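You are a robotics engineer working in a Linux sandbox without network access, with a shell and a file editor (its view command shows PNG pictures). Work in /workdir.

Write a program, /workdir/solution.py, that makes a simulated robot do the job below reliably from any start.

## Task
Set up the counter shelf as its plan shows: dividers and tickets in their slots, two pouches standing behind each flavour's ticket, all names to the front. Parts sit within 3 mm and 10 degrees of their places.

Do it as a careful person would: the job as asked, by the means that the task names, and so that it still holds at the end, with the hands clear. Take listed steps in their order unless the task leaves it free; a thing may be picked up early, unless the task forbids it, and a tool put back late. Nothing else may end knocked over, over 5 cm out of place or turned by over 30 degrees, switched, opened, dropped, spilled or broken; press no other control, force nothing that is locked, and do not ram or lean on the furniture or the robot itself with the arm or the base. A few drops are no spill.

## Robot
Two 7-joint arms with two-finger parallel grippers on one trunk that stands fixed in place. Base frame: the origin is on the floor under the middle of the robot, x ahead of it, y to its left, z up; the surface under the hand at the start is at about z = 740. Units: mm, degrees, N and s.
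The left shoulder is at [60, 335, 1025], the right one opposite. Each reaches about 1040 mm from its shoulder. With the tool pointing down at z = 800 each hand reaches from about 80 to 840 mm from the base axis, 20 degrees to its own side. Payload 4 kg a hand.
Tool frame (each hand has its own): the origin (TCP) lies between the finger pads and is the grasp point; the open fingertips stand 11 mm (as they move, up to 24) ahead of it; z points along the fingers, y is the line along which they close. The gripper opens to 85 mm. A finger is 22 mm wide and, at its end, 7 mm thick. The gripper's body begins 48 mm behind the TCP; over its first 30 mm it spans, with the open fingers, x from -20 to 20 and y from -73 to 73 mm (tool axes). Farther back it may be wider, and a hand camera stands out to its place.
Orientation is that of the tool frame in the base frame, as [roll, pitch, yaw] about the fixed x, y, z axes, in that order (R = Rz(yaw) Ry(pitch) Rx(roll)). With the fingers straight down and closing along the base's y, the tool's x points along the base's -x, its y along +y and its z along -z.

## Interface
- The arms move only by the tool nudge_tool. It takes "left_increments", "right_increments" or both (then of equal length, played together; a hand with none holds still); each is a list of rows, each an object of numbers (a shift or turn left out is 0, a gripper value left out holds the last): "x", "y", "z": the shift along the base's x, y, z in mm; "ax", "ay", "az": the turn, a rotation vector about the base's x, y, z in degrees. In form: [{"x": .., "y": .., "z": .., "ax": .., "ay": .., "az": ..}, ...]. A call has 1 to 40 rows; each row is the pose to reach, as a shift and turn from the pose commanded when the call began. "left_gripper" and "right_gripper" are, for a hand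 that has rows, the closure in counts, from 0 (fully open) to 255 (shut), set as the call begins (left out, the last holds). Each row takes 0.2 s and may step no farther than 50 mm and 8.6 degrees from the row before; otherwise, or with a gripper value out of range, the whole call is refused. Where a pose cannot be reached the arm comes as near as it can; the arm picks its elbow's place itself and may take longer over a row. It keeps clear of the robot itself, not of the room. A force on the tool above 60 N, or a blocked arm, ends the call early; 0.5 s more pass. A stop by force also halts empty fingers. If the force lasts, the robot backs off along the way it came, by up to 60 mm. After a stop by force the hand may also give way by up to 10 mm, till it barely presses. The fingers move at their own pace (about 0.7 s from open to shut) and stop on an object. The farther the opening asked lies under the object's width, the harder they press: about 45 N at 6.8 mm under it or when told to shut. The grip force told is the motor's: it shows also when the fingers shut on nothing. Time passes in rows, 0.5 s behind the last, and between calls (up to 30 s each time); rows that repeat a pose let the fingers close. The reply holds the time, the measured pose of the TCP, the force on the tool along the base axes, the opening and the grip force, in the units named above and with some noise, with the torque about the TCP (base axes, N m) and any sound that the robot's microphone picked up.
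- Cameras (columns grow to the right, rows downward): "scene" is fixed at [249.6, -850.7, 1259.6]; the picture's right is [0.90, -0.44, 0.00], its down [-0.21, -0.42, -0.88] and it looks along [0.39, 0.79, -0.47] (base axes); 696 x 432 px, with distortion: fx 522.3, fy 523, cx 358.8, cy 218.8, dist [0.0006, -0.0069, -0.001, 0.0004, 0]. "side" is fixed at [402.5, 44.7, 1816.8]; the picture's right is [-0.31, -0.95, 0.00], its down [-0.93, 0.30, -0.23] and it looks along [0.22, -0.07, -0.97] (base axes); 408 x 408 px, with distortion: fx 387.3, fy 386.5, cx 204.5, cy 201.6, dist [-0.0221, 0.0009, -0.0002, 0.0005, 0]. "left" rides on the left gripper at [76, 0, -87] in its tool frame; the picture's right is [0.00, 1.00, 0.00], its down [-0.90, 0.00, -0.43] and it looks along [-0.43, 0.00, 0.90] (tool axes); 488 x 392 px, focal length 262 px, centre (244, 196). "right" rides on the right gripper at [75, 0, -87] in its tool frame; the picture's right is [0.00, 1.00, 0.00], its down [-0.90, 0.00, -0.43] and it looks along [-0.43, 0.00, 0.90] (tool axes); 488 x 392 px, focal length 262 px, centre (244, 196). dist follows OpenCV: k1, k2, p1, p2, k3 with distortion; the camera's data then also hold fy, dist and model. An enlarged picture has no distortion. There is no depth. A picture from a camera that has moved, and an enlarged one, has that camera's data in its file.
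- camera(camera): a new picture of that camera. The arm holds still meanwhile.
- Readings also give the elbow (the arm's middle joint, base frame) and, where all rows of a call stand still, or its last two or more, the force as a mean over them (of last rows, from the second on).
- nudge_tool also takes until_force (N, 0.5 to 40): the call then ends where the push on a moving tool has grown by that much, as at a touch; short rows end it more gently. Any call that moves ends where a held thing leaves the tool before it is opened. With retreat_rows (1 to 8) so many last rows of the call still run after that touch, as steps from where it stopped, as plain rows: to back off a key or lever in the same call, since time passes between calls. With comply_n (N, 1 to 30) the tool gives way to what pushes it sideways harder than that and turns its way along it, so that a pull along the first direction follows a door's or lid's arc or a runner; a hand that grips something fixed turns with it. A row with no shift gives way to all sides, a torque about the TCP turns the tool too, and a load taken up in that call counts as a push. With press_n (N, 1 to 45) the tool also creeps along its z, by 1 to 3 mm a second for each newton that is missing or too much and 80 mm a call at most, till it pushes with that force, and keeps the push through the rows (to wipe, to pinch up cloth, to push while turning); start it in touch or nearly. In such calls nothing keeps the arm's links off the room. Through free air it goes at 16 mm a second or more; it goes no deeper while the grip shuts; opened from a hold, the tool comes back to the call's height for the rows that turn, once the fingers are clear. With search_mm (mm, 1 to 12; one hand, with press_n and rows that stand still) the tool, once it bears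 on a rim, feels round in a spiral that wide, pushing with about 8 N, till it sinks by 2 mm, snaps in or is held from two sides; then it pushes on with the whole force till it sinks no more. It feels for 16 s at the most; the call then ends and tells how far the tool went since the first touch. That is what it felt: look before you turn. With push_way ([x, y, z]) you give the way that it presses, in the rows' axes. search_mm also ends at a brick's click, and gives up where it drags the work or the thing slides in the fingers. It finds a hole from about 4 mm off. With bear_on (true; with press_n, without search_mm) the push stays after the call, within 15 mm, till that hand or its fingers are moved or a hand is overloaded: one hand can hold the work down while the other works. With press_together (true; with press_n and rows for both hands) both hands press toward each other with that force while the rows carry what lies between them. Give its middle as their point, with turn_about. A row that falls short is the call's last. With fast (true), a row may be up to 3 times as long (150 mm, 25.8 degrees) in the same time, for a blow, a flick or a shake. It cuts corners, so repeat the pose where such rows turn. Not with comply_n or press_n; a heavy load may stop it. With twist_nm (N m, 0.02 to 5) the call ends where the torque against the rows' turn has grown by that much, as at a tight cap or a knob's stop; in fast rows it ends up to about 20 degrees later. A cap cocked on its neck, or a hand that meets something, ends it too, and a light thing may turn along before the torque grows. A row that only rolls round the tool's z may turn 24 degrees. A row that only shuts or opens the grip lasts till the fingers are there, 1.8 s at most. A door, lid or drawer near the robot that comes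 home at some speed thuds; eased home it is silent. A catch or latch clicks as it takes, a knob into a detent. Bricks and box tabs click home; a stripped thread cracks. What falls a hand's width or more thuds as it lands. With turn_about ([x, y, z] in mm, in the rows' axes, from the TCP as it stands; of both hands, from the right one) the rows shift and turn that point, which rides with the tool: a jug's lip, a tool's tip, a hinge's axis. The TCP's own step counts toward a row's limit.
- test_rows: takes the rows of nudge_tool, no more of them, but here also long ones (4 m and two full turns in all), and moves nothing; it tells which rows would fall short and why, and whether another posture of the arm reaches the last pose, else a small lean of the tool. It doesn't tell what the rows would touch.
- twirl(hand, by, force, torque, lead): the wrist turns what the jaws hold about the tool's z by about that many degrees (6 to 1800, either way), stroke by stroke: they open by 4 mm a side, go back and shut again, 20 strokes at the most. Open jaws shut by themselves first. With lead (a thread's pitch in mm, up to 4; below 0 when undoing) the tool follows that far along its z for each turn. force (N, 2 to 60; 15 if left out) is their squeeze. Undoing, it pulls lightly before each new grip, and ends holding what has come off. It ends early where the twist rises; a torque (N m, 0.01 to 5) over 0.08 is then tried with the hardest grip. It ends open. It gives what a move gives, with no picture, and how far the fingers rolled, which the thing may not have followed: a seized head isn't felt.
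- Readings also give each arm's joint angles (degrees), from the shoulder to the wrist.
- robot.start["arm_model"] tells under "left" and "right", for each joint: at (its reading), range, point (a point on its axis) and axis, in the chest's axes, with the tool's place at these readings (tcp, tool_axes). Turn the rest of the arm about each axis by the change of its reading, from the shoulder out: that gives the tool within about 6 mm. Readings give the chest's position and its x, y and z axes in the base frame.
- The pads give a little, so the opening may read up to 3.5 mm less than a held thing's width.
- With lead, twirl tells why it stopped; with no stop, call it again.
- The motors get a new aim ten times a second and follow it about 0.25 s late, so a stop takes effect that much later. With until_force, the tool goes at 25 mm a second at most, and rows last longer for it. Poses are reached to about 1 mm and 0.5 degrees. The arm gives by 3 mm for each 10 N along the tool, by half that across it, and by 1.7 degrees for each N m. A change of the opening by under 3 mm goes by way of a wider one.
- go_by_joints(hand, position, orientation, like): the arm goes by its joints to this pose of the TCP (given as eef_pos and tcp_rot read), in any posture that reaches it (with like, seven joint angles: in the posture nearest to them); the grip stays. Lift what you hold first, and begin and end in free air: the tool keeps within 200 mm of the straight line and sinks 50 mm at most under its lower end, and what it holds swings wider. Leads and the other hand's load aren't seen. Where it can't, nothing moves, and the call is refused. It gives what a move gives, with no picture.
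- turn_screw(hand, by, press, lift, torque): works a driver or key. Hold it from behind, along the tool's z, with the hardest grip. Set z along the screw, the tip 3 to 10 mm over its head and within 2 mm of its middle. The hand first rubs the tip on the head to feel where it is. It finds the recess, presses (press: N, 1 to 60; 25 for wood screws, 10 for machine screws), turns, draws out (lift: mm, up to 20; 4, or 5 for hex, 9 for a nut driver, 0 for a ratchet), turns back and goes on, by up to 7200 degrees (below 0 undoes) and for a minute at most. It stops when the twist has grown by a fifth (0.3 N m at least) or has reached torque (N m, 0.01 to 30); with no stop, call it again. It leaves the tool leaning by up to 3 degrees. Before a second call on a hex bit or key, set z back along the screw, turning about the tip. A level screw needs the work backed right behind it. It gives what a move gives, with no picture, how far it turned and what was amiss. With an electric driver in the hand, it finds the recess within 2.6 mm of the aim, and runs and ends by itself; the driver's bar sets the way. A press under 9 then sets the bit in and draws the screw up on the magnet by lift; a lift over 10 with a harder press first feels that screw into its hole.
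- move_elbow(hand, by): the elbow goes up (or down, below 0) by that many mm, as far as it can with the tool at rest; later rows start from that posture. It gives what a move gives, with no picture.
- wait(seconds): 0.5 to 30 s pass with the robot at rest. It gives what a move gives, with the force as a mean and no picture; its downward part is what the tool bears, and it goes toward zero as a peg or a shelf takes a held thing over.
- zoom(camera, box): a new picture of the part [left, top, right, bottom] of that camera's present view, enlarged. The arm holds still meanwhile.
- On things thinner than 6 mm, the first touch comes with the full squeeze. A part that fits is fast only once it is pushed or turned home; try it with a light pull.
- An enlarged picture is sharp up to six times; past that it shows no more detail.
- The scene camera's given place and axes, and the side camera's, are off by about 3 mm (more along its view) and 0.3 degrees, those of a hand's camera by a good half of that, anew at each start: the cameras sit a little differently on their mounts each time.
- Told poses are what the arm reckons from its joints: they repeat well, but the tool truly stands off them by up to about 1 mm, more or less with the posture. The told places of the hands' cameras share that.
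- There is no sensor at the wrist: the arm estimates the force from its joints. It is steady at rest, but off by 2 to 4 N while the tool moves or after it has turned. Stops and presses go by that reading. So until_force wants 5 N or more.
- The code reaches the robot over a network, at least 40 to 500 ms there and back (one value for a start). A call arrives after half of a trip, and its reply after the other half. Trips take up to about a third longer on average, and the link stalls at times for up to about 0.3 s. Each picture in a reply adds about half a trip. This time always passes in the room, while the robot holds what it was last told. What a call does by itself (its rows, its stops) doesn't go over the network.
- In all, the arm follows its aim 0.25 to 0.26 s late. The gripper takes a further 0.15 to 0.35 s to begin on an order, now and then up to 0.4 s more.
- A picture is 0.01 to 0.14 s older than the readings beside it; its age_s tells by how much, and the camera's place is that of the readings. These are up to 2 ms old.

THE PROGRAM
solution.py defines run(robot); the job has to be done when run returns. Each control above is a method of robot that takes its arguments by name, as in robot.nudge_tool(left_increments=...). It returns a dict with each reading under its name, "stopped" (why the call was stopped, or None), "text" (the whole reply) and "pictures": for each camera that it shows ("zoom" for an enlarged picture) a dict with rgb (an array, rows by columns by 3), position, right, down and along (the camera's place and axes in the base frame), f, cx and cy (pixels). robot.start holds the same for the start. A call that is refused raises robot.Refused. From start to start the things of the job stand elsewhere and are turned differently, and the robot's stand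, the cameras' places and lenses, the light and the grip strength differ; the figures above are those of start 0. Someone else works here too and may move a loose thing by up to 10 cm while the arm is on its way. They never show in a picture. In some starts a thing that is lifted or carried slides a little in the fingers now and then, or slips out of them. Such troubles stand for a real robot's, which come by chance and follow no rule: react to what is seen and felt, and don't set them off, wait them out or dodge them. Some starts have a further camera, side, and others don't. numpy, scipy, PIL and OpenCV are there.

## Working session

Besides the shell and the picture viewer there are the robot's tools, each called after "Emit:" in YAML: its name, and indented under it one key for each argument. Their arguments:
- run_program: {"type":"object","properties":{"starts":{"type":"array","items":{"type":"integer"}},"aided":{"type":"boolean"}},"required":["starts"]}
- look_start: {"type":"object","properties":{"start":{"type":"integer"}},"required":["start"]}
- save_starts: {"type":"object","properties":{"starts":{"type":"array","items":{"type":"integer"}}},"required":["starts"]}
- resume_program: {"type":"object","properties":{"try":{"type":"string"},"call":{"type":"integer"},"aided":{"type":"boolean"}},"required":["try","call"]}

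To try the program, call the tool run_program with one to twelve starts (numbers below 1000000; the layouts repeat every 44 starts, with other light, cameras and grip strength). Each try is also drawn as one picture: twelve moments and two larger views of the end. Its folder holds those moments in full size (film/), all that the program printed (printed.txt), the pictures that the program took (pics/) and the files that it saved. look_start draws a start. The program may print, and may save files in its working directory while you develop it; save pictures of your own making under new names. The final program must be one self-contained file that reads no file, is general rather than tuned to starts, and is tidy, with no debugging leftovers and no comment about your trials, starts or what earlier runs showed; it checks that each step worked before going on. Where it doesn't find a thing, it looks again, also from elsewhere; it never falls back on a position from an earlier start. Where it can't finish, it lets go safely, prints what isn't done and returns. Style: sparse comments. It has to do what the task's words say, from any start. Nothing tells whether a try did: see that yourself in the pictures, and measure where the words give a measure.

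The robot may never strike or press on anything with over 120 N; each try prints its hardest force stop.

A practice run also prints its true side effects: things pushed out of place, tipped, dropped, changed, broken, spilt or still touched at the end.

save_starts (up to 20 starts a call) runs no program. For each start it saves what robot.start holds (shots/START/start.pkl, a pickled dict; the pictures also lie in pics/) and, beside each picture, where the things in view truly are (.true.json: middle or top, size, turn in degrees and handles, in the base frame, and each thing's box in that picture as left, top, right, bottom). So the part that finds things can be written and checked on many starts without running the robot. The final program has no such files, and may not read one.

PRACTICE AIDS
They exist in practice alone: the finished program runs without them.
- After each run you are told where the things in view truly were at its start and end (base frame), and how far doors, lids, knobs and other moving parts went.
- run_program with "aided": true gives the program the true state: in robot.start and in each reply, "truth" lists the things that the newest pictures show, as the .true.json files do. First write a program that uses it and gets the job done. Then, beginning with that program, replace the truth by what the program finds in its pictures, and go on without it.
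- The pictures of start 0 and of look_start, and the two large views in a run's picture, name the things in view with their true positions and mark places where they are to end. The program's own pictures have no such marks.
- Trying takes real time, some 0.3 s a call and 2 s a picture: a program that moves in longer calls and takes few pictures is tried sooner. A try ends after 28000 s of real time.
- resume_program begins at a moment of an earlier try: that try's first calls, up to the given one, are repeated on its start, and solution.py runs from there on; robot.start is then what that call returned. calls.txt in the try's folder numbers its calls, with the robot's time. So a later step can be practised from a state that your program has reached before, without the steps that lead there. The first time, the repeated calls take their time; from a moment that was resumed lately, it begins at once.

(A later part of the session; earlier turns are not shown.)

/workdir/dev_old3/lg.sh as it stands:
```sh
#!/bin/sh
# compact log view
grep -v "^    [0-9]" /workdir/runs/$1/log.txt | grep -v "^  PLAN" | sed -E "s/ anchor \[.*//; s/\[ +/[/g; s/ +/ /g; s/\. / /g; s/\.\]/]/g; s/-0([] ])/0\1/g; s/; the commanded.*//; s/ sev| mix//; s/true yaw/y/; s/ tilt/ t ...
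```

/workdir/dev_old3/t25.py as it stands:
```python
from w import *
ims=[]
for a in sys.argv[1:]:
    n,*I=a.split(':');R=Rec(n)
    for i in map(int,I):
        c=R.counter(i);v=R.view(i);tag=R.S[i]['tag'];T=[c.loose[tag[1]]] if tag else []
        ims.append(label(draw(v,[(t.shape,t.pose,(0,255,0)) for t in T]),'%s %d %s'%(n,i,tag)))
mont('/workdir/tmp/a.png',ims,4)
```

```bash
cd /workdir/dev && cat p6_job.py
```

```text
# ---------------------------------------------------------------- planning

STAND_OFF = shift(z=-60)
Carry = namedtuple('Carry', 'cost thing arm grasp target')


def first(options):
    return next(filter(None, options), None)


def sweep(tool, grasp):
    """The room that the hand takes as it comes in, shuts and lifts."""
    shut, opened = hand_boxes(grasp.width, 5), hand_boxes(grasp.opening, 5)
    return (shut.at(tool) + shut.at(shift(z=40) @ tool) + opened.at(tool)
            + opened.at(tool @ shift(z=-30)) + opened.at(tool @ STAND_OFF))


def clearance(tool, grasp, obstacles):
    return sweep(tool, grasp).gap(obstacles, 15)


def crowding(tool, grasp, obstacles):
    gap = clearance(tool, grasp, obstacles)
    return 3 / (gap + 0.5) if gap > 0.2 else np.inf


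def reach_cost(arm, tools):
    tools = np.array([tools, tools @ STAND_OFF, shift(z=60) @ tools])
    points = np.array([tools, tools @ shift(z=-WRIST_TO_TCP)])[..., None, :2, 3]
    apart = norm(points - arm.other.joints()[:, :2], axis=-1).min((0, -1))
    return np.where(apart > 150, arm.strain(tools), np.inf).max(0)


class Planner:
    def __init__(self, rig, counter):
        self.rig, self.counter = rig, counter
        self.failures = []

    def costs(self, grasps, poses, obstacles):
        """The cost of holding a thing at each of some like poses (rows) by each arm and grasp."""
        tools = np.array(poses)[:, None] @ np.array([grasp.tool for grasp in grasps])
        costs = np.stack([reach_cost(arm, tools) for arm in self.rig.arms], 1)
        for k, grasp in enumerate(grasps):
            if np.isfinite(costs[..., k]).any():
                costs[..., k] += grasp.cost / 2 + crowding(tools[0, k], grasp, obstacles)
        for arm, tool in self.failures:
            unlike = (norm(tools[..., :3, 3] - tool[:3, 3], axis=-1) / 40
                      + norm(tools[..., :3, :3] - tool[:3, :3], axis=(-2, -1)) * 2)
            costs[:, self.rig.arms.index(arm)] += 2 * np.exp(-unlike ** 2)
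        return costs.reshape(len(poses), -1)

    def rests(self, thing):
        """Groups of like poses to put a thing down in: on the free table, and in the rack's slots."""
        counter, shape = self.counter, thing.shape
        boxes = counter.boxes(thing)
        room = Boxes.spanning((-60, 60, -60, 60, 0, 110))
        spots = [counter.front @ shift(x, y) for x in (-260, -170, -80, 80, 170, 260) for y in (118, 178)]
        spots = [spot for spot in spots if room.at(spot).gap(boxes) > 0]
        groups = [[shape.resting(spot @ turn('z', yaw) @ footing @ shift(*-shape.middle))
                   for spot in spots for yaw in range(0, 360, 20)] for footing in shape.footings]
        if counter.rack.pose is not None:
            slots = [counter.rack.pose @ slot for slot in shape.slots]
            slots = [slot for slot in slots if not counter.in_the_way(shape.boxes.at(slot).grown(4), thing)]
            groups += [[shape.resting(slot @ turn('z', yaw) @ edge @ shift(*-shape.middle), slot[2, 3])
                        for slot in slots for yaw in (0, 180)] for edge in Plate.ON_EDGE]
        return [group for group in groups if group]

    def carry(self, thing, goal):
        """The first carry on the easiest way to the goal, or to a rest if there is no goal."""
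        shape, obstacles = thing.shape, self.counter.obstacles(thing)
        holder = next((arm for arm in self.rig.arms if arm.load is thing), None)
        grasps = shape.grasps + ([holder.grasp] if holder else [])
        options = list(itertools.product(self.rig.arms, grasps))
        if holder:
            start = np.where([arm is holder and grasp is holder.grasp for arm, grasp in options], 0, np.inf)
        else:
            start = self.costs(grasps, [thing.pose], obstacles)[0]
        ends = [] if goal is None else [goal @ twin for twin in shape.twins]
        tables = [self.costs(grasps, [end], obstacles) for end in ends]
        targets, checked = list(ends), set()
        if not np.isfinite(start).any():
            return None
        if not ends or (start + np.vstack(tables)).min() > 5:
            for group in self.rests(thing):
                targets += group
                tables.append(self.costs(grasps, group, self.counter.table) + 1.5)
        costs = np.vstack(tables or [np.full(len(options), np.inf)])
        while chain := cheapest_chain(start, costs, len(ends) or len(targets)):
            total, holds = chain
            unchecked = {hold for hold in holds if hold[0] >= len(ends)} - checked
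            if not unchecked:
                row, column = holds[0]
                return Carry(total, thing, *options[column], targets[row])
            for row, column in unchecked:
                grasp = options[column][1]
                tool = targets[row] @ grasp.tool
                costs[row, column] += 3 * (crowding(tool, grasp, obstacles)
                                           - crowding(tool, grasp, self.counter.table))
            checked |= unchecked
        return None

    def blockers(self, thing):
        """The fewest neighbours that have to go before the thing can be grasped."""
        counter, grasps = self.counter, thing.shape.grasps
        fixed = sum((fixture.boxes() for fixture in counter.known() if fixture.shape.hollow), counter.table)
        costs = self.costs(grasps, [thing.pose], fixed + counter.card.boxes()).reshape(2, -1).min(0)
        return min((counter.in_the_way(sweep(thing.pose @ grasps[k].tool, grasps[k]).grown(0.3), thing)
                    for k in np.argsort(costs) if np.isfinite(costs[k])), key=len, default=[])

    def route(self, arm, target):
        """Poses that lead up, across and down to the target, clear of everything."""
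        obstacles = self.counter.obstacles(arm.load)
        body, heights = hand_boxes(round(arm.width)), (900, 940, 980, 1030)
        if arm.load:
            body, heights = body + arm.load.shape.boxes.at(inv(arm.grasp.tool)), (0, 860, *heights)

        def gap(*poses):
            return min(body.at(pose).gap(obstacles) for pose in [poses[0]] + arm.glide(poses, 20, 5))

        least_up, least_down = (min(gap(pose) - 1, 3) for pose in (arm.aim, target))
        detour = [shift(430, 250 * arm.side, 1000) @ FORWARD]
        for between, height in itertools.product(([], detour), heights):
            up, over = arm.raised(arm.aim, height), arm.raised(target, height)
            poses = [up, *between, over, target]
            if (gap(up, *between, over) > 18 and gap(arm.aim, up) > least_up
                    and gap(over, target) > least_down and arm.can_follow(poses)):
                return poses
        raise Setback(f'no way for the {arm.name} hand')


def cheapest_chain(start, costs, ends):
    """The cost and the holds (pose, option) of the best run of carries to one of the first rows."""
    to_go = [np.where(np.arange(len(costs)) < ends, 0, np.inf)]
    for _ in range(2):
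        to_go.append(np.minimum(to_go[-1], (costs + (costs + to_go[-1][:, None]).min(0)).min(1)))
    total, holds, row = (start + costs + to_go[-1][:, None]).min(), [], None
    if not np.isfinite(total):
        return None
    while row is None or row >= ends:
        totals = (start if row is None else costs[row]) + costs + to_go.pop()[:, None]
        onto, column = np.unravel_index(totals.argmin(), totals.shape)
        holds += [(onto, column)] + ([] if row is None else [(row, column)])
        row = onto
    return total, holds


# ---------------------------------------------------------------- the job

# Vantages: how far to the hand's own side, how far back and how high; of the table, then of the frame.
LOOKOUT, OVERHEAD = (400, 200, 450), (240, 420, 430)
ABOVE_FRAME, BEFORE_FRAME = (200, -60, 270), (220, -300, 300)
MOST_CARRIES = 80


class Job:
    def __init__(self, robot):
        self.rig = Rig(robot)
        self.arms = self.rig.arms
        self.counter = Counter()
        self.planner = Planner(self.rig, self.counter)
        self.carries, self.frame_from_lookout = 0, None

    def travel(self, arm, target, descend=True):
        arm.correct(inv(arm.error))
        poses = self.planner.route(arm, target)
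        arm.go(*(poses if descend else poses[:-1]), mm=28 if arm.load else 40)

    def watch(self, arm, axes, vantage, x, y):
        """Takes an empty hand to a vantage, with its camera on a point."""
        across, deep, high = vantage
        pose = arm.camera.facing(*apply(axes, [(-across * arm.side, deep, high), (x, y, 20)]))
        if not near(arm.aim, pose, 15, 3):
            try:
                self.travel(arm, pose)
            except Setback:
                arm.follow([arm.raised(arm.aim, 1020)])
                arm.unwind(pose)
        if arm.wound_up and pose[2, 3] > 1020:
            arm.unwind(pose)
        if arm.opening < FULLY_OPEN:
            arm.set_opening(FULLY_OPEN)

    def park(self):
        for arm in self.arms:
            self.watch(arm, self.counter.front, LOOKOUT, 0, 380)

    def get_bearings(self):
        counter, views = self.counter, []
        for arm in self.arms:
            arm.camera.calibrate()
        for eye, ahead in (((400, 380, 1200), 620), ((450, 280, 1250), 750), ((420, 450, 1150), 550)):
            for arm in self.arms:
                arm.unwind(arm.camera.facing(np.multiply(eye, (1, arm.side, 1)), (ahead, 0, TABLE_Z)))
            views += [arm.camera.balanced_look() for arm in self.arms]
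            if counter.find_table(views):
                counter.read_plan(views)
                counter.find([counter.frame], counter.evidences(views))
                if counter.frame.pose is not None:
                    return
        raise Setback("the table, the plan or the frame wasn't found")

    def measure_frame(self):
        """Finds the frame afresh and measures it from close by; what is in it moves along."""
        counter, frame = self.counter, self.counter.frame
        before, inside = frame.pose, counter.in_frame()
        frame.pose = counter.sight(frame, [arm.camera.look() for arm in self.arms]).pose
        for arm in self.arms:
            self.watch(arm, frame.pose, ABOVE_FRAME, -120 * arm.side, 0)
        fit = fit_widely([arm.camera.look() for arm in self.arms], frame.shape, frame.pose,
                         counter.boxes(frame), SLIDING, 6, rounds=2)
        if fit.support > 0.4:
            frame.pose = fit.pose
        for thing in inside:
            thing.pose = frame.pose @ inv(before) @ thing.pose

    def tile(self, axes, x, y, half_x=170, half_y=140):
        region = apply(axes, CUBE * (half_x, half_y, 45) + (x, y, 45))
        return [self.counter.look(arm, region) for arm in self.arms]

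    def shelf_tiles(self):
        frame = self.counter.frame.pose
        return (self.tile(frame, -90, 0, 110, 80) + self.tile(frame, 90, 0, 110, 80)
                + self.tile(frame, 0, -140, 160, 70))

    def survey(self):
        """Looks closely at the shelf, then over the whole table for as long as something is missing."""
        counter = self.counter
        self.measure_frame()
        views = self.shelf_tiles()
        for arm in self.arms:
            self.watch(arm, counter.frame.pose, BEFORE_FRAME, 0, -90)
        views += self.shelf_tiles()
        counter.take_stock(views, 4)
        for vantage in (LOOKOUT, OVERHEAD):
            if counter.missing():
                for x in (-325, 325, 0):
                    for arm in self.arms:
                        self.watch(arm, counter.front, vantage, x, 380)
                    views += self.tile(counter.front, x, 400) + self.tile(counter.front, x, 130)
                counter.take_stock(views, 4, searching=True)
        self.frame_from_lookout = None
        self.park()
        self.frame_has_stayed([arm.camera.look() for arm in self.arms])

    def frame_has_stayed(self, views):
        frame, before = self.counter.frame, self.frame_from_lookout
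        self.frame_from_lookout = self.counter.sight(frame, views).pose
        return before is None or frame.shape.distance(before, self.frame_from_lookout) < 3

    def glance(self):
        """Tells whether the frame and the things yet to be placed are still where they were."""
        counter = self.counter
        for arm in self.arms:
            arm.correct(inv(arm.error))
        views, missing = [arm.camera.look() for arm in self.arms], counter.missing()
        if not self.frame_has_stayed(views):
            return False
        watched = counter.fixtures[1:] + counter.unplaced()
        evidences = counter.evidences(list(map(counter.anchor, self.arms, views)),
                                      [thing for thing in counter.known() if thing not in watched])
        counter.confirm(watched, evidences, 10)
        return counter.missing() == missing

    def due(self, patient=True):
        """The empty places whose turn it is; without patience, also those of later steps."""
        empty = self.counter.empty_places()
        return [place for place in empty if type(place.shape) is type(empty[0].shape) or not patient]

    def carry_away(self, thing):
        """A carry that takes a thing to its place if that is due, or else to a rest."""
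        goals = [place.pose for place in self.due()
                 if place.shape is thing.shape and not self.counter.in_the_way(place.boxes(), thing)]
        goals.sort(key=lambda goal: thing.shape.distance(goal, thing.pose) > 20)
        return first(self.planner.carry(thing, goal) for goal in goals + [None])

    def make_room(self, thing):
        thing.hemmed_in = True
        return first(self.planner.carry(blocker, None) for blocker in self.planner.blockers(thing))

    def fill(self, place):
        carries = (self.planner.carry(thing, place.pose)
                   for thing in self.counter.unplaced() if thing.shape is place.shape)
        return min(filter(None, carries), key=lambda carry: carry.cost, default=None)

    def next_carry(self, patient):
        counter = self.counter
        unplaced = counter.unplaced()
        urgent = ([thing for thing in counter.in_frame() if thing in unplaced]
                  + [thing for thing in unplaced if thing.hemmed_in])
        places = [place for place in self.due(patient) if not counter.in_the_way(place.boxes())]
        wanted = [thing for thing in unplaced if any(thing.shape is place.shape for place in places)]
        return (first(map(self.carry_away, urgent)) or first(map(self.make_room, urgent))
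                or first(map(self.fill, places)) or first(map(self.make_room, wanted)))

    def set_down(self, arm):
        thing = arm.load
        spots = sum(self.planner.rests(thing)[:1], [])
        spot = min(spots, key=lambda spot: norm(spot[:3, 3] - arm.pose[:3, 3]))
        target = thing.shape.resting(shift(*apply(spot, thing.shape.middle) - thing.middle()) @ thing.pose)
        return Carry(0, thing, arm, arm.grasp, target)

    def approach(self, arm, thing, grasp):
        planned = thing.pose
        arm.set_opening(grasp.opening)
        self.travel(arm, planned @ grasp.tool @ STAND_OFF)
        self.counter.look_at(thing, arm)
        thing.pose = min((thing.pose @ twin for twin in thing.shape.twins), key=lambda pose: norm(pose - planned))
        if (not near(planned, thing.pose, 12, 15)
                or clearance(thing.pose @ grasp.tool, grasp, self.counter.obstacles(thing)) < -1):
            raise Setback(f'the {thing.name} needs another grasp')

    def pick(self, arm, thing, grasp):
        tool, arm.grasp = thing.pose @ grasp.tool, grasp
        arm.go(tool @ shift(z=-35), mm=15)
        if grasp.shallow:
            arm.go(tool @ shift(z=-5), mm=6, until_force=12)
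            if arm.follow([shift(z=-3) @ tool], mm=1, until_force=6):
                arm.go(shift(z=1) @ arm.aim)
        else:
            arm.go(tool, mm=6, until_force=12)
        arm.set_opening(grasp.width - 7)
        if not arm.holding or arm.width > grasp.width + 6:
            raise Setback(f'no hold on the {thing.name}')
        x, _, z = apply(inv(tool), arm.pose[:3, 3])
        arm.load, arm.grasp = thing, grasp._replace(tool=grasp.tool @ shift(x, 0, z))
        arm.go(shift(z=25) @ tool, mm=6, until_force=15)

    def check_load(self, arm, target):
        if not arm.holding:
            raise Setback(f'the {arm.load.name} has slipped out')
        self.counter.look_at_load(arm)
        if clearance(target @ arm.grasp.tool, arm.grasp, self.counter.obstacles(arm.load)) < -2:
            raise Setback(f'the {arm.load.name} sits wrongly in the fingers')

    def put(self, arm, target):
        thing, shape = arm.load, arm.load.shape

        def above(height, aside=(0, 0)):
            return shift(*aside, height) @ target @ arm.grasp.tool

        self.travel(arm, above(65), descend=False)
        self.check_load(arm, target)
        arm.go(arm.raised(above(65), arm.aim[2, 3]), above(65), mm=15)
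        for aside in ((0, 0), (0, 0), (-1.5, 1), (1.5, -1), (-1.5, -1), (1.5, 1)):
            arm.go(above(20), mm=6, until_force=10)
            self.check_load(arm, target)
            arm.go(above(19, aside), mm=3)
            arm.follow([above(-shape.seating_depth, aside)], mm=3, until_force=shape.seating_force)
            self.check_load(arm, target)
            if shape.lowest(thing.pose) < shape.lowest(target) + 3:
                break
        else:
            raise Setback(f"the {thing.name} doesn't go in")
        self.let_go(arm)
        thing.pose = self.counter.settled(shape, thing.pose)
        self.counter.look_at(thing, arm)

    def let_go(self, arm):
        arm.set_opening(max(arm.grasp.opening, arm.width + 4 * arm.holding))
        arm.load = arm.grasp = None
        arm.follow([arm.aim @ STAND_OFF], mm=12)

    def attempt(self, carry):
        """Makes a carry and tells whether it worked; if not, the hand draws back with what it still holds."""
        _, thing, arm, grasp, target = carry
        tool = thing.pose @ grasp.tool
        try:
            if not arm.load:
                self.approach(arm, thing, grasp)
                if thing.fills(Thing('goal', thing.shape, target)):
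                    return True
                self.pick(arm, thing, grasp)
            tool, thing.hemmed_in = target @ arm.grasp.tool, False
            self.put(arm, target)
            return True
        except Setback as setback:
            print(setback)
        if arm.load:
            arm.follow([arm.raised(arm.aim, 900)], mm=12)
            thing.pose = arm.pose @ inv(arm.grasp.tool)
            if not arm.holding:
                arm.load = arm.grasp = None
                thing.forget()
                return False
        elif arm.grasp:
            self.let_go(arm)
            thing.forget()
        self.planner.failures.append((arm, tool))
        return False

    def unload(self, arm):
        """Puts down what a hand still holds after a setback, if need be right where it is."""
        for _ in range(3):
            if arm.load and (carry := self.planner.carry(arm.load, None) or self.set_down(arm)):
                self.attempt(carry)
        if arm.load:
            arm.load.forget()
            arm.follow([placed(arm.aim, (*arm.aim[:2, 3], TABLE_Z))], mm=5, until_force=7)
            self.let_go(arm)

    def carry_on(self, patient):
        """Makes carries for as long as all goes as planned."""
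        while self.carries < MOST_CARRIES and (carry := self.next_carry(patient)):
            self.carries += 1
            worked = self.attempt(carry)
            self.unload(carry.arm)
            self.park()
            if not (self.glance() and worked):
                return

    def work(self):
        idle = 0
        self.survey()
        while self.counter.empty_places() and idle < 3:
            carries = self.carries
            self.carry_on(patient=idle < 2)
            idle = 0 if self.carries > carries else idle + 1
            for thing in self.counter.unplaced() if idle else ():
                thing.forget()
            self.survey()

    def run(self):
        try:
            self.get_bearings()
            self.work()
        except Setback as setback:
            print(f'stopped: {setback}')
        if self.counter.frame.pose is None:
            print('not done: the whole shelf')
        else:
            for place in self.counter.empty_places():
                print(f'not done: {place.name}')


def run(robot):
    Job(robot).run()
```

```bash
cd /workdir/dev && cat d_log.py w.py t25.py odd.py lg.sh ed.py colours.txt; ls /workdir /workdir/tries 2>/dev/null | head -80
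```

```text
# ---- development only
import pickle, time, traceback, builtins, re
_log=open('log.txt','w'); _shots=[]; _S={'truth':{}, 'tag':'', 'job':None,'frame':None,'t0':time.time(),'n':0,'limit':4200,'most':14,'surveys':0}
np.set_printoptions(precision=1,suppress=True,linewidth=200)
def log(*a):
    s=' '.join(map(str,a));lead=len(s)-len(s.lstrip())
    if 'Traceback' not in s:
        for x,y in ((r'\[ +','['),(r' +',' '),(r'\.([ \]])',r'\1'),(r' \]',']'),(r'-0([ \]])',r'0\1'),(' sev| mix|\'',''),('; the commanded.*',''),('the force on the tool changed by as much as was asked','FORCE'),(r'stopped in (row \d+) \(\w+ hand\)',r'\1')): s=re.sub(x,y,s)
    builtins.print(' '*lead+s.strip(),file=_log,flush=True)
def print(*a):
    if 'Traceback' in str(a[0]): builtins.print(a[0][-600:])
    _S['n']+=1;log('PRINT',*a)
def _call(self,control,_o=Rig.call,**kw):
    try: _o(self,control,**kw)
    except Setback as e: log('REFUSED',control,e); raise
    r=self.reading; h=kw.get('hand') or ('left' if 'left_increments' in kw else 'right')
    extra=[l for l in r['text'].split('\n') if not l.startswith(('left_','right_','chest','clock'))and 'joints allow' not in l]
    log('   ',r['clock'],h[0],control[0],{k:v for k,v in kw.items() if k in('until_force','press_n',h+'_gripper')} or '',np.array(r[h+'_eef_pos']),'q',np.round(r[h+'_joint angles']).astype(int),'E',round(r[h+'_elbow'][0]),round(r[h+'_elbow'][1]),'F',np.round(r[h+'_force']),'w',r[h+'_gripper_width'],r[h+'_gripper_force'],*extra)
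Rig.call=_call
class _Robot:
    def __init__(s,r): s.r=r
    def __getattr__(s,n):
        f=getattr(s.r,n)
        if n=='test_rows':
            def g(**k):
                r=f(**k)
                if 'every row is in reach' not in r['text']: log('    TEST',r['text'][:300].replace('\n',' | '))
                return r
            return g
        if n not in('camera','zoom'): return f
        def g(**k):
            r=f(**k); _S['last']=r; return r
        return g
def _look(self,points=None,_o=Camera.look):
    v=_o(self,points); r=_S['last']; p=dict(list(r['pictures'].values())[0]); arms=self.arm.rig.arms
    p['png']=cv2.imencode('.jpg',p.pop('rgb'),[cv2.IMWRITE_JPEG_QUALITY,97,cv2.IMWRITE_JPEG_SAMPLING_FACTOR,cv2.IMWRITE_JPEG_SAMPLING_FACTOR_444])[1]
    c=_S['job'].counter
    p.update(cam=self.arm.name,tag=_S['tag'],truth=r.get('truth'),pose=v.pose.copy(),gain=self.gain,boxes=(v.robot.poses,v.robot.halves),
        T={a.name:a.pose for a in arms},w={a.name:a.width for a in arms},hold={a.name:(c.loose.index(a.load),tuple(a.grasp)) for a in arms if a.load},
        known=[(t.name,t.pose) for t in c.fixtures+c.loose],former=[t.former for t in c.fixtures+c.loose],clock=self.arm.rig.reading['clock'],card=c.card.pose,front=c.front,table=c.table and (c.table.poses,c.table.halves),
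        reading={k:x for k,x in self.arm.rig.reading.items() if k.startswith(('left_','right_'))})
    for t in p['truth'] or ():
        if 'frame' in t['name']: _S['frame']=tpose(t)
    v.truth=p['truth']; v.index=len(_shots); _shots.append(p); return v
Camera.look=_look
def _anchor(self,arm,v,_o=Counter.anchor):
    _o(self,arm,v);_shots[v.index]['anchored']=v.pose.copy();return v
Counter.anchor=_anchor
def tname(t): return t['name'].replace('small ','').replace('row ','').replace('counter shelf ','')
def tpose(t):
    c=shift(*t['centre'])@turn('z',t['yaw']);c[2,3]=740
    return c
def _up(pose): return '' if pose[2,2]>.9999 else 'up %s'%(pose[2,:3]*100).round()
def _err(c,thing,pose,n=2):
    T={tuple(t['centre']):t for p in _shots[-n:] for t in p['truth'] or () if tname(t)==thing.name}.values()
    if pose is None: return 'LOST '+' '.join('%s y%d t%d'%(apply(inv(_S['frame']),t['centre']).round(),t['yaw'],t['tilt']) for t in T)
    m=apply(inv(c.frame.pose)@pose,thing.shape.middle);s='%s %s'%(m,_up(pose))
    if not T or _S['frame'] is None: return s
    t=min(T,key=lambda t:norm(apply(inv(_S['frame']),t['centre'])-m))
    return s+' ERR %s y%d t%d/%.0f'%(m-apply(inv(_S['frame']),t['centre']),t['yaw'],t['tilt'],angle(pose[:3,2],UP))
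_J={}
def _judge(self,*a,_o=Counter.judge):
    s=_o(self,*a);_J[id(s.pose)]=_J[a[0]]=s;return s
Counter.judge=_judge
def _sight(self,thing,views,_o=Counter.sight):
    s=_o(self,thing,views);_J[thing]=s;return s
Counter.sight=_sight
def _merit(t):
    s=_J.get(id(t.pose)) or _J.get(t)
    return 'e%.2f c%.2f a%.2f o%.1f'%s[1:] if s else ''
def _look_at(self,thing,arm,_o=Counter.look_at):
    _S['tag']=('at',self.loose.index(thing),arm.name);_J.clear();i=len(_shots)
    try: return _o(self,thing,arm)
    finally: _S['tag']='';log(' AT',i,_err(self,thing,thing.pose),_merit(thing))
Counter.look_at=_look_at
def _look_load(self,arm,_o=Counter.look_at_load):
    _S['tag']=('load',self.loose.index(arm.load),arm.name);g=arm.grasp.tool;i=len(_shots);r=_o(self,arm);_S['tag']=''
    log('  LOAD',i,_err(self,arm.load,arm.load.pose),'change',step_between(np.eye(4),inv(arm.grasp.tool)@g),'anchor',step_between(inv(arm.error)@arm.pose,arm.pose)[:3]);return r
Counter.look_at_load=_look_load
def _changes(name):
    o=getattr(Counter,name)
    def f(self,things,ev,*a,**k):
        before=[t.pose for t in things];t0=time.process_time();_J.clear();r=o(self,things,ev,*a,**k)
        for b,t in zip(before,things):
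            if b is not t.pose and self.frame.pose is not None: log(' '*(1+(_S['surveys']<2 and name=='find'))+name.upper(),'%d+%d'%(ev[0].view.index,len(ev)),t.name,_err(self,t,t.pose,len(ev)),_merit(t))
        return r
    setattr(Counter,name,f)
_changes('find');_changes('confirm')
def _survey(self,*a,_o=Job.survey):
    _S['surveys']+=1;i=len(_shots);t0=time.process_time();f=self.counter.frame;b=f.pose;_o(self,*a)
    log('SURVEY %d-%d'%(i,len(_shots)),'t%.0f cpu %.0f'%(self.rig.reading['clock'],time.process_time()-t0),'frame moved %.1f'%f.shape.distance(b,f.pose),'missing',[t.name for t in self.counter.missing()])
Job.survey=_survey
def _stayed(self,v,_o=Job.frame_has_stayed):
    b=self.frame_from_lookout;r=_o(self,v)
    if b is not None: log('  FRAME' if r else 'FRAME','%.1f'%self.counter.frame.shape.distance(b,self.frame_from_lookout))
    return r
Job.frame_has_stayed=_stayed
def _attempt(self,c,_o=Job.attempt):
    if time.time()-_S['t0']>_S['limit'] or _S['n']>_S['most']: raise KeyboardInterrupt
    log('CARRY',c.thing.name,c.arm.name[0],'w%.0f'%c.grasp.width,(c.grasp.tool[:3,2]*100).round(),'to',apply(inv(self.counter.frame.pose)@c.target,c.thing.shape.middle).round(),_up(c.target),'$%.1f'%c.cost); return _o(self,c)
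Job.attempt=_attempt
def _carry(self,thing,goal,*a,_o=Planner.carry):
    t=time.process_time(); c=_o(self,thing,goal,*a)
    log('  PLAN' if c else ' NOPLAN',thing.name,goal is not None,c and ('%.1f'%c.cost,c.arm.name),'%.1fs'%(time.process_time()-t)); return c
Planner.carry=_carry
def _verdict(robot):
    T={}
    for cam in ('left','right','scene'):
        for t in robot.camera(camera=cam).get('truth') or (): T[t['name'],tuple(np.round(np.array(t['centre'])))]=t
    if not T: return
    F=[tpose(t) for t in T.values() if 'frame' in t['name']][0];c=Counter();out=[];worst=0
    for name,pose in c.layout():
        m=apply(pose,c.shapes[name].middle);L=[t for t in T.values() if tname(t)==name]
        if not L: out.append(name+' unseen');continue
        t=min(L,key=lambda t:norm(apply(inv(F),t['centre'])-m));e=apply(inv(F),t['centre'])-m
        y=(t['yaw']-np.degrees(np.arctan2(F[1,0],F[0,0]))+90)%(180 if name=='divider' else 360)-90
        log('  FINAL',name,e,round(y),t['tilt']);worst=max(worst,norm(e))
        if norm(e)>2.8 or abs(y)>7 or min(t['tilt'],180-t['tilt'] if name=='divider' else 999)>7: out.append(name)
    s='VERDICT worst %.1f %s'%(worst,'%d bad: %s'%(len(out),out[0]) if out else 'OK');builtins.print(s);log(s)
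def run(robot):
    try:
        _S['job']=job=Job(_Robot(robot)); job.run()
    except KeyboardInterrupt: log('ABORT')
    except Exception: print(traceback.format_exc())
    pickle.dump((robot.start,_shots),open('shots.pkl','wb')); _verdict(robot)
    log('real',round(time.time()-_S['t0']),'cpu',round(time.process_time()),'robot',round(job.rig.reading['clock']),'pics',len(_shots),'carries',job.carries,'prints',_S['n'],'surveys',_S['surveys'])
"""replay helpers for runs recorded with the full job"""
from v import *
import lib
class Rec:
    def __init__(s,name): s.name=name;s.start,s.S=load(name)
    def view(s,i):
        p=dict(s.S[i]);p['rgb']=cv2.imdecode(p['png'],1);g=p['gain'] if np.ndim(p['gain']) else next(q['gain'] for q in s.S if q['cam']==p['cam'] and np.ndim(q['gain']))
        v=View(p,p['pose'].copy(),g,Boxes(*p['boxes']));v.p=p;v.index=i;return v
    def aview(s,i):
        v=s.view(i);v.pose=s.S[i].get('anchored',v.pose);return v
    def counter(s,i):
        p=s.S[i];c=C;c.card.pose=p['card'];c.front=p['front'];c.table=Boxes(*p['table'])
        for t,(n,pose) in zip(c.fixtures+c.loose,p['known']): t.pose=pose
        for t,f in zip(c.fixtures+c.loose,p.get('former',())): t.former=f
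        return c
    def arms(s,i):
        a,b=FArm(s,i),FArm(s,i+1);a.other,b.other=b,a;return a
    def true(s,i,name,n=2):
        return [t for p in s.S[i:i+n] for t in p['truth'] or () if tname(t)==name]
    def frame(s):
        return next(tpose(t) for p in s.S for t in p['truth'] if 'frame' in t['name'])
    def err(s,i,thing,pose=None,n=2):
        pose=thing.pose if pose is None else pose
        m=apply(inv(C.frame.pose)@pose,thing.shape.middle);F=s.frame()
        T=s.true(i,thing.name,n)
        if not T: return np.full(3,np.nan),None
        t=min(T,key=lambda t:norm(apply(inv(F),t['centre'])-m));return m-apply(inv(F),t['centre']),t
    def tagged(s,kind):
        L=[i for i,p in enumerate(s.S) if p['tag'] and p['tag'][0]==kind and p['cam']==p['tag'][2]]
        return L
class FArm:
    def __init__(s,R,i):
        p=R.S[i];s.R,s.i,s.name=R,i,p['cam'];s.pose=p['T'][s.name];s.width=p['w'][s.name];s.camera=s;s.load=None;s.error=np.eye(4)
        if s.name in p['hold']: k,g=p['hold'][s.name];s.load=C.loose[k];s.grasp=Grasp(*g)
    def look(s,pts=None): s.v=s.R.view(s.i);return s.v
    def correct(s,c): s.pose=c@s.pose;s.error=c@s.error
PAL=(np.array([[np.exp(l+(2*r+y)/3),np.exp(l+(y-r)/3),np.exp(l-(r+2*y)/3)] for l,r,y,*_ in COLOURS.values()])-12)
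def label(im,s): cv2.putText(im,s,(4,16),0,.5,(0,255,255),1,cv2.LINE_AA);return im
from w import *
ims=[]
for a in sys.argv[1:]:
    n,*I=a.split(':');R=Rec(n)
    for i in map(int,I):
        tag=R.S[i]['tag'];k=next(k for k in range(i,len(R.S)) if R.S[k]['tag']!=tag or k>i+1) if tag else i
        c=R.counter(k);v=R.aview(i);T=[c.loose[tag[1]]] if tag else c.known()
        ims.append(label(draw(v,[(t.shape,t.pose,(0,255,0)) for t in T if t.pose is not None]),'%s %d %s'%(n,i,tag)))
mont('/workdir/tmp/a.png',ims,4)
# non-routine lines of logs
import sys,re
for n in sys.argv[1:]:
    L=[l.rstrip() for l in open(f'/workdir/runs/{n}/log.txt') if not l.startswith('  ') and not (l.startswith(' CONFIRM') and 'LOST' not in l)];print('==',n);keep=set()
    for i,l in enumerate(L):
        if not l.startswith(('CARRY',' AT','real')) and i:
            keep.add(i)
            if l.startswith('PRINT'):
                k=i-1
                while L[k].startswith(' AT'): keep.add(k);k-=1
                if L[k].startswith('CARRY'): keep.add(k)
    prev=None
    for i in sorted(keep):
        l=re.sub(r' [0-9.]+s$','',L[i]);l=re.sub(r' cpu \d+| a0\.\d+| missing \[\]','',l).replace('frame moved','fm')
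        if l!=prev and not (l.startswith(' NOPLAN') and 'True' in l): print(l[:150])
        prev=l if 'True' not in l else prev
#!/bin/sh
# compact log view: lg.sh run [most indent]
grep -Ev "^ {$((${2:-1}+1)),}" /workdir/runs/$1/log.txt | cut -c1-170
def sub(f,a,b,n=1):
    s=open('/workdir/dev/'+f).read()
    assert s.count(a)>=1 and (n==0 or s.count(a)==n),(f,a,s.count(a))
    open('/workdir/dev/'+f,'w').write(s.replace(a,b))
def cut(f,a,b,new):
    """replace from the start of a up to the start of b (None: the end)"""
    s=open('/workdir/dev/'+f).read()
    assert s.count(a)==1,(f,a,s.count(a))
    i=s.index(a); j=len(s) if b is None else s.index(b,i+1)
    open('/workdir/dev/'+f,'w').write(s[:i]+new+s[j:])
    'wood': (4.82, 0.23, 0.33, 0.22, 0.04, 0.02),
    'slate': (4.30, -0.08, -0.07, 0.35, 0.05, 0.02),
    'steel': (4.80, 0.02, 0.03, 0.28, 0.04, 0.015),
    'walnut': (4.25, 0.28, 0.26, 0.25, 0.06, 0.02),
    'white': (4.85, 0.08, 0.09, 0.40, 0.04, 0.018),
    'black': (3.80, 0.03, 0.03, 0.32, 0.09, 0.025),
    'soot': (3.60, 0.15, 0.13, 0.28, 0.15, 0.035),
    'blue': (4.35, -0.20, -0.38, 0.35, 0.19, 0.08),
    'orange': (4.58, 0.55, 0.34, 0.30, 0.14, 0.05),
    'pink': (4.75, 0.43, -0.08, 0.28, 0.10, 0.06),
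    'beige': (4.78, 0.10, 0.13, 0.32, 0.05, 0.02),
    'sky': (4.98, -0.10, 0.01, 0.30, 0.04, 0.03),
    'sage': (4.98, 0.00, 0.18, 0.28, 0.035, 0.025),
    'brown': (4.00, 0.15, 0.16, 0.26, 0.07, 0.03),
    'yellow': (4.65, 0.13, 0.76, 0.28, 0.19, 0.05),
    'gold': (4.67, 0.27, 0.78, 0.22, 0.19, 0.07),
    'green': (4.13, -0.19, 0.71, 0.22, 0.20, 0.06),
    'pad': (4.50, 0.02, 0.02, 0.30, 0.08, 0.08),
/workdir:
dev
dev_old1
dev_old2
dev_old3
pics
runs
shots
solution.py
start0
tmp
```

```bash
cd /workdir/dev && cat v.py | head -60; for s in 0 1 2 3 4 5 6 8; do echo == $s; grep -E "FINAL|VERDICT|^real" ../runs/012_start$s/log.txt | sed 's/FINAL//' | tr '\n' ';' | tr -s ' '; echo; done
```

```text
import subprocess,sys,json,glob,time
subprocess.run([sys.executable,'/workdir/dev/build.py','lib.py','p1_geom.py','p2_shapes.py','p3_vision.py','p4_arm.py','p5_counter.py','p6_job.py'],check=True)
from u import *
from lib import *
np.set_printoptions(precision=2,suppress=True,linewidth=170)
def camT(p):
    T=shift(*p['position']);T[:3,:3]=Rotation.from_matrix(np.c_[p['right'],p['down'],p['along']]).as_matrix();return T
def tpose(t):
    c=shift(*t['centre'])@turn('z',t['yaw']+(90 if 'divider' in t['name'] else 0))
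    if t['tilt']>45: c=c@turn('x',t['tilt']*np.sign(t['yaw']))
    c=c@shift(z=-t['size'][2]/2)
    if 'frame' in t['name']: c[2,3]=740
    return c
def draw(v,items,cover=Boxes(),sc=1,im=None):
    if im is None: im=cv2.resize(np.clip(v.rgb[...,::-1]*1.15,0,255).astype('u1'),None,fx=sc,fy=sc,interpolation=cv2.INTER_CUBIC)
    for sh,T,col in items:
        ch=v.visible_outline(sh,T,cover)
        for u in (v.project(apply(T,sh.outline.points[ch]))[0]+.5)*sc-.5: cv2.circle(im,tuple((u*16).round().astype(int)),14,col,-1,cv2.LINE_AA,4)
    return im
def gain_of(p): return WOOD/np.median(p['rgb'][:90].reshape(-1,3),0).astype('f')
def tname(t): return t['name'].replace('small ','').replace('row ','').replace('counter shelf ','')
class Run:
    def __init__(s,name):
        s.name=name;s.start,s.S=load(name); s.gain={}
        for i,p in enumerate(s.S):
            if p['f']<263 and p['cam'] not in s.gain: s.gain[p['cam']]=balance(cv2.imdecode(p['png'],1).astype('f'))
        s.things=s.start.get('truth') or []
        s.frame=tpose(s.things[0]) if s.things else None
    def view(s,i):
        p=dict(s.S[i]);p['rgb']=cv2.imdecode(p['png'],1);v=View(p,p['pose'].copy(),s.gain[p['cam']],Boxes(*p['boxes']));v.p=p;v.index=i;return v
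    def truth(s,i): return [Thing(tname(t),C.shapes.get(tname(t),C.frame.shape),tpose(t)) for t in s.S[i]['truth']]
C=Counter()
def rect(v,T,ra,rb,s,gain=1.3,grid=10):
    """picture resampled on the x-z plane of T (z up)"""
    A,B=np.meshgrid(np.arange(ra[0],ra[1],1/s),np.arange(rb[1],rb[0],-1/s))
    im=np.clip(v.sample(v.project(apply(T,np.stack([A,0*A,B],-1)))[0])[...,::-1]*gain,0,255).astype('u1').copy()
    xs=range(-(-ra[0]//grid)*grid,ra[1],grid);zs=range(-(-rb[0]//grid)*grid,rb[1],grid)
    for x in xs:
        cv2.putText(im,str(x),(int((x-ra[0])*s)-8,12),0,.38,(0,255,255))
        for z in zs: cv2.drawMarker(im,(int((x-ra[0])*s),int((rb[1]-z)*s)),(0,0,255),0,5)
    for z in zs: cv2.putText(im,str(z),(0,int((rb[1]-z)*s)+4),0,.38,(0,255,255))
    return im
== 0
 divider [0 1 0] 0 0; divider [0 -1 0] -1 0; divider [0 0 0] 0 0; aloo ticket [1 0 0] 0 0; ratlami ticket [0 0 0] 0 0; gathiya ticket [-1 0 0] 0 0; pudina ticket [-1 0 0] 0 0; aloo pouch [0 1.3 -0.2] 0 0; ratlami pouch [0 -1.7 0.8] 2 0; gathiya pouch [0 -0.7 -0.2] 0 0; pudina pouch [-2 0.3 -0.2] 0 0; aloo pouch [1 0.8 -0.2] 1 0; ratlami pouch [0 46.8 0.8] 2 0; gathiya pouch [0 -0.2 -0.2] -2 0; pudina pouch [-1 -0.2 -0.2] 1 0;VERDICT worst 46.8 1 bad: ratlami pouch;real 4219 cpu 797 robot 2475 pics 706 carries 25 prints 6 surveys 12;
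== 1
 divider [0 0 0] 0 0; divider [0 0 0] 0 0; divider [0 0 0] 0 0; aloo ticket [-1 0 0] 0 0; ratlami ticket [-1 0 0] 0 0; gathiya ticket [0 0 0] 0 0; pudina ticket [-46 -16 -14] 2 0; aloo pouch [0 1.3 -0.2] -2 0; ratlami pouch [1 -0.7 0.8] 1 0; gathiya pouch [0 0.3 -0.2] -1 0; pudina pouch [0 -1.7 -0.2] -2 0; aloo pouch [-1 0.8 -0.2] 0 0; ratlami pouch [1 47.8 0.8] 1 0; gathiya pouch [0 48.8 -0.2] -1 0; pudina pouch [0 46.8 -0.2] -2 0;VERDICT worst 50.7 4 bad: pudina ticket;real 4922 cpu 1220 robot 2817 pics 720 carries 18 prints 4 surveys 15;
== 2
 divider [0 0 0] 0 0; divider [-1 0 0] 0 0; divider [-1 -1 0] 0 0; aloo ticket [1 0 0] 0 0; ratlami ticket [1 1 0] 0 0; gathiya ticket [0 0 0] 0 0; pudina ticket [0 1 0] 0 0; aloo pouch [0 -0.7 -0.2] 1 0; ratlami pouch [1 -1.7 0.8] 0 0; gathiya pouch [0 -0.7 -0.2] -2 0; pudina pouch [0 -0.7 -0.2] -2 0; aloo pouch [-1 0.8 -0.2] 0 0; ratlami pouch [1 46.8 0.8] 0 0; gathiya pouch [0 -0.2 -0.2] 1 0; pudina pouch [-1 -1.2 -0.2] -2 0;VERDICT worst 46.8 1 bad: ratlami pouch;real 4348 cpu 839 robot 2524 pics 732 carries 26 prints 3 surveys 12;
== 3
 divider [-1 0 0] 0 0; divider [0 1 0] 0 0; divider [-1 1 0] 0 0; aloo ticket [-1 0 0] 0 0; ratlami ticket [0 0 0] 0 0; gathiya ticket [0 1 0] 0 0; pudina ticket [0 0 0] 0 0; aloo pouch [0 0.3 -0.2] 0 0; ratlami pouch [1 -0.7 0.8] 1 0; gathiya pouch [0 -0.7 -0.2] -5 0; pudina pouch [-1 -0.7 -0.2] -2 0; aloo pouch [-1 0.8 -0.2] 1 0; ratlami pouch [1 -1.2 0.8] -1 0; gathiya pouch [0 0.8 -0.2] -5 0; pudina pouch [-1 47.8 -0.2] -2 0;VERDICT worst 47.8 1 bad: pudina pouch;real 4332 cpu 780 robot 2719 pics 658 carries 27 prints 9 surveys 11;
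== 4
 divider [0 1 0] 0 0; divider [0 0 0] 0 0; divider [-1 0 0] 0 0; aloo ticket [-1 0 0] 0 0; ratlami ticket [1 0 0] 0 0; gathiya ticket [-1 1 0] 0 0; pudina ticket [0 1 0] 0 0; aloo pouch [0 0.3 -0.2] -2 0; ratlami pouch [1 -0.7 0.8] -1 0; gathiya pouch [1 0.3 -0.2] -5 0; pudina pouch [-1 -1.7 -0.2] 2 0; aloo pouch [0 -0.2 -0.2] -2 0; ratlami pouch [0 -0.2 0.8] 0 0; gathiya pouch [0 -0.2 -0.2] 1 0; pudina pouch [-1 -2.2 -0.2] -3 0;VERDICT worst 2.4 OK;real 2235 cpu 346 robot 1314 pics 304 carries 21 prints 0 surveys 2;
== 5
 divider [0 1 0] 0 0; divider [0 1 0] 0 0; divider [-1 0 0] 0 0; aloo ticket [0 0 0] 0 0; ratlami ticket [-1 0 0] 0 0; gathiya ticket [0 0 0] 0 0; pudina ticket [0 0 0] 0 0; aloo pouch [-2 0.3 -0.2] 0 0; ratlami pouch [0 -0.7 0.8] -1 0; gathiya pouch [-1 -0.7 -0.2] 2 0; pudina pouch [0 -2.7 -0.2] 1 0; aloo pouch [0 0.8 -0.2] -1 0; ratlami pouch [0 47.8 0.8] -1 0; gathiya pouch [1 -1.2 -0.2] -4 0; pudina pouch [0 45.8 -0.2] 1 0;VERDICT worst 47.8 2 bad: ratlami pouch;real 3974 cpu 764 robot 2455 pics 604 carries 22 prints 2 surveys 10;
== 6
 divider [0 0 0] 0 0; divider [0 0 0] 0 0; divider [0 -1 0] 0 0; aloo ticket [1 0 0] 0 0; ratlami ticket [-1 0 0] 0 0; gathiya ticket [0 0 0] 0 0; pudina ticket [0 0 0] 0 0; aloo pouch [1 1.3 -0.2] -1 0; ratlami pouch [2 -1.7 0.8] -2 0; gathiya pouch [0 -0.7 -0.2] 0 0; pudina pouch [0 -1.7 -0.2] 1 0; aloo pouch [0 0.8 -0.2] 0 0; ratlami pouch [2 -0.2 0.8] -2 0; gathiya pouch [-1 0.8 -0.2] -2 0; pudina pouch [0 46.8 -0.2] 1 0;VERDICT worst 46.8 1 bad: pudina pouch;real 3661 cpu 606 robot 2142 pics 542 carries 23 prints 2 surveys 8;
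== 8
 divider [0 1 0] 0 0; divider [-1 -1 0] 0 0; divider [-1 -1 0] 0 0; aloo ticket [0 1 0] 0 0; ratlami ticket [0 0 0] 0 0; gathiya ticket [-1 1 0] 0 0; pudina ticket [0 1 0] 0 0; aloo pouch [0 -0.7 -0.2] -1 0; ratlami pouch [1 0.3 0.8] -1 0; gathiya pouch [-2 -0.7 -0.2] 0 0; pudina pouch [-1 -1.7 -0.2] -1 0; aloo pouch [0 -0.2 -0.2] -1 0; ratlami pouch [1 -1.2 0.8] 0 0; gathiya pouch [0 0.8 -0.2] -1 0; pudina pouch [-1 46.8 -0.2] -1 0;VERDICT worst 46.8 1 bad: pudina pouch;real 3429 cpu 626 robot 1867 pics 556 carries 24 prints 3 surveys 7;
```

```bash
cd /workdir/dev && ./lg.sh 012_start5 1 | grep -v "^ FIND\|^ CONFIRM" | tail -60 | cut -c1-150
```

```text
FRAME 5.2
SURVEY 148-166 t683 cpu 17 frame moved 0.3 missing []
CARRY ratlami pouch l w68 [0 26 -97] to [-45 29 66] $1.1
 AT 166 [-273.5 0.2 56.2] ERR [0.5 0.2 -0.8] y-100 t0/0 e0.53 c0.05 a0.28 o0.1
 AT 174 [-44.8 28.1 66.3] ERR [0.2 0.1 -0.7] y-91 t0/0 e0.61 c0.12 a0.32 o0.0
CARRY gathiya pouch r w68 [0 0 -100] to [-86 -289 52] $4.6
 AT 178 [283 1.2 56.3] ERR [1 -0.8 0.3] y76 t0/0 e0.71 c0.49 a0.43 o0.1
 AT 186 [-86 -289 52.3] ERR [2 -1 0.3] y29 t0/0 e0.47 c0.20 a0.44 o0.1
CARRY gathiya pouch r w68 [0 26 -97] to [45 29 66] $1.2
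 AT 190 [-86.9 -288.4 52.3] ERR [1.1 -0.4 0.3] y29 t0/0 e0.56 c0.31 a0.35 o0.1
 AT 198 [44.5 28.4 66.3] ERR [0.5 0.4 0.3] y-88 t0/0 e0.63 c0.28 a0.31 o0.0
FRAME 3.6
SURVEY 202-220 t892 cpu 14 frame moved 0.9 missing []
CARRY pudina pouch l w67 [0 64 -77] to [135 29 66] $1.8
 AT 220 [-381 -12.4 56.2] ERR [0 -0.4 0.2] y179 t0/0 e0.43 c0.40 a0.50 o0.1
 AT 228 [136.2 27 66.3] ERR [1.2 1 0.3] y-89 t0/0 e0.55 c0.20 a0.26 o0.0
CARRY aloo pouch l w64 [0 97 -26] to [163 -347 52] $7.3
 AT 232 [-381.2 -121.7 15.9] up [0 -99 -14] ERR [0.8 -2.7 0.9] y-86 t98/98 e0.66 c0.53 a0.57 o0.1
 AT 240 [161.5 -345.3 52.3] ERR [-1.5 0.7 0.3] y131 t0/0 e0.41 c-0.12 a0.49 o0.1
CARRY aloo pouch l w68 [0 9 -100] to [-135 -20 66] $0.5
 AT 244 [163.6 -344.9 52.3] ERR [0.6 1.1 0.3] y131 t0/0 e0.44 c0.34 a0.29 o0.1
 AT 252 [-129.3 -23.6 66.3] ERR [4.7 -7.6 0.3] y-92 t0/0 e0.51 c0.12 a0.33 o0.0
CARRY aloo pouch l w68 [0 9 -100] to [-135 -20 66] $0.4
 AT 256 [-130.4 -23.5 66.3] ERR [3.6 -7.5 0.3] y-92 t0/0 e0.51 c0.07 a0.34 o0.0
 AT 264 [-137.7 -23.7 66.3] ERR [-1.7 -6.7 0.3] y-89 t0/0 e0.54 c0.10 a0.33 o0.0
CARRY aloo pouch l w68 [0 9 -100] to [-135 -20 66] $0.4
 AT 268 [-136.1 -23.4 66.3] ERR [-0.1 -6.4 0.3] y-89 t0/0 e0.55 c0.12 a0.35 o0.0
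 AT 276 [-135.6 -19 66.2] ERR [-1.6 -5 0.2] y-88 t0/0 e0.50 c0.05 a0.34 o0.0
CARRY ratlami pouch r w64 [0 -97 -26] to [-177 -349 52] $8.6
 AT 280 [272.6 -116 13.4] up [-1 99 -13] ERR [1.6 0 -1.6] y79 t98/97 e0.67 c0.77 a0.58 o0.2
 AT 288 [-176.2 -347.7 52.3] ERR [1.8 0.3 -0.7] y-130 t0/0 e0.45 c-0.40 a0.48 o0.1
SURVEY 292-334 t1368 cpu 49 frame moved 0.7 missing [ratlami pouch]
CARRY aloo pouch l w68 [0 9 -100] to [-135 -20 66] $0.4
 AT 334 [-132.9 -14.7 66.2] ERR [1.1 -0.7 0.2] y-88 t0/0 e0.75 c0.13 a0.34 o0.1
 AT 342 [-134.1 -21.9 66.3] ERR [0.9 -2.9 0.3] y-91 t0/0 e0.53 c0.14 a0.33 o0.0
CARRY gathiya pouch l w64 [0 -97 -26] to [-87 -289 52] $7.8
 AT 346 [-271.1 -120.3 16.1] up [0 99 -14] ERR [-0.1 -1.3 2.1] y87 t100/98 e0.55 c0.62 a0.58 o0.1
 AT 354 [-87.1 -287.3 52.3] ERR [1.9 -3.3 0.3] y149 t0/0 e0.50 c0.40 a0.59 o0.1
CARRY gathiya pouch l w68 [0 34 -94] to [45 -20 66] $0.5
 AT 358 [-87.9 -285.8 52.3] ERR [1.1 -1.8 0.3] y149 t0/0 e0.50 c0.19 a0.37 o0.1
 AT 366 [40 33.5 52] up [-4 1 100] ERR [-4 5.5 -14] y-88 t0/2 e0.99 c0.59 a0.00 o0.6
 NOPLAN gathiya pouch True None 0.1s
 NOPLAN gathiya pouch False None 0.0s
 NOPLAN gathiya pouch False None 0.0s
 NOPLAN gathiya pouch True None 0.1s
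CARRY pudina pouch r w64 [0 97 -26] to [-176 -349 52] $7.9
 AT 370 [369.2 -123.5 13.6] up [0 -99 -14] ERR [1.2 2.5 -1.4] y-93 t97/98 e0.56 c0.21 a0.58 o0.1
 AT 378 [45.7 -238.5 28.8] up [-17 95 28] ERR [222.7 109.5 -23.2] y46 t0/74 e0.64 c0.40 a0.00 o0.2
SURVEY 382-424 t1762 cpu 66 frame moved 0.5 missing [ratlami pouch, pudina pouch]
CARRY gathiya pouch r w68 [0 17 -98] to [45 -20 66] $0.4
 AT 424 [47.2 -16.3 66.3] ERR [0.2 0.7 0.3] y-93 t0/0 e0.63 c-0.14 a0.34 o0.0
 AT 432 [45.3 -20.4 66.3] ERR [-0.7 0.6 0.3] y-94 t0/0 e0.48 c-0.10 a0.33 o0.0
SURVEY 436-478 t1966 cpu 61 frame moved 0.2 missing [ratlami pouch, pudina pouch]
SURVEY 478-520 t2126 cpu 65 frame moved 0.4 missing [ratlami pouch, pudina pouch]
SURVEY 520-562 t2293 cpu 65 frame moved 0.7 missing [ratlami pouch, pudina pouch]
SURVEY 562-604 t2455 cpu 66 frame moved 0.3 missing [ratlami pouch, pudina pouch]
PRINT not done: ratlami pouch
PRINT not done: pudina pouch
VERDICT worst 47.8 2 bad: ratlami pouch
real 3974 cpu 764 robot 2455 pics 604 carries 22 prints 2 surveys 10
```

```bash
cd /workdir/dev && grep -n "AT 244" -A42 ../runs/012_start5/log.txt | grep -v "^[0-9]*-    " | cut -c1-190; python3 t25.py 012_start5:248:249:250:251:252:253:256:257:276:277:334:335
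```

```text
371: AT 244 [163.6 -344.9 52.3] ERR [0.6 1.1 0.3] y131 t0/0 e0.44 c0.34 a0.29 o0.1
377-  LOAD 246 [-135.2 -22 128.8] up [-1 -4 100] ERR [-0.2 -3 -2.2] y-90 t1/3 change [-0.7 0.1 2.3 0.6 -2.8 1.2] anchor [0.5 -0.3 -0.2]
380-  LOAD 248 [-134.7 -19.9 85.9] ERR [-0.7 -2.9 -2.1] y-89 t2/0 change [0.2 0.1 0.1 -0.1 -0.1 0.1] anchor [0.5 0 0.1]
383-  LOAD 250 [-134.8 -19.7 64.8] ERR [0.2 -2.7 -2.2] y-89 t2/0 change [-0.2 0.1 0 0 0.5 -0.1] anchor [0.7 -0.2 -0.1]
386- AT 252 [-129.3 -23.6 66.3] ERR [4.7 -7.6 0.3] y-92 t0/0 e0.51 c0.12 a0.33 o0.0
389-  FRAME 0.2
390-  PLAN aloo pouch True (0.4, left) 0.1s
391-CARRY aloo pouch l w68 [0 9 -100] to [-135 -20 66] $0.4
394- AT 256 [-130.4 -23.5 66.3] ERR [3.6 -7.5 0.3] y-92 t0/0 e0.51 c0.07 a0.34 o0.0
400-  LOAD 258 [-134.7 -17.8 158.6] ERR [0.3 -5.8 -0.4] y-96 t0/0 change [1.4 0.1 0.2 0 0.2 -0.1] anchor [0.5 -0.4 0]
403-  LOAD 260 [-135 -16.9 85.1] up [1 -5 100] ERR [1 -2.9 -0.9] y-96 t0/3 change [4.7 0 1.3 -1.3 -2.7 6.5] anchor [0.7 -0.2 0.1]
406-  LOAD 262 [-134.6 -19.9 65.6] ERR [1.4 -2.9 -1.4] y-90 t3/0 change [-0.1 0 0 -0.2 -0.2 0.8] anchor [0.5 -0.2 -0.1]
409- AT 264 [-137.7 -23.7 66.3] ERR [-1.7 -6.7 0.3] y-89 t0/0 e0.54 c0.10 a0.33 o0.0
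412-  FRAME 0.2
413-  PLAN aloo pouch True (0.4, left) 0.1s
```

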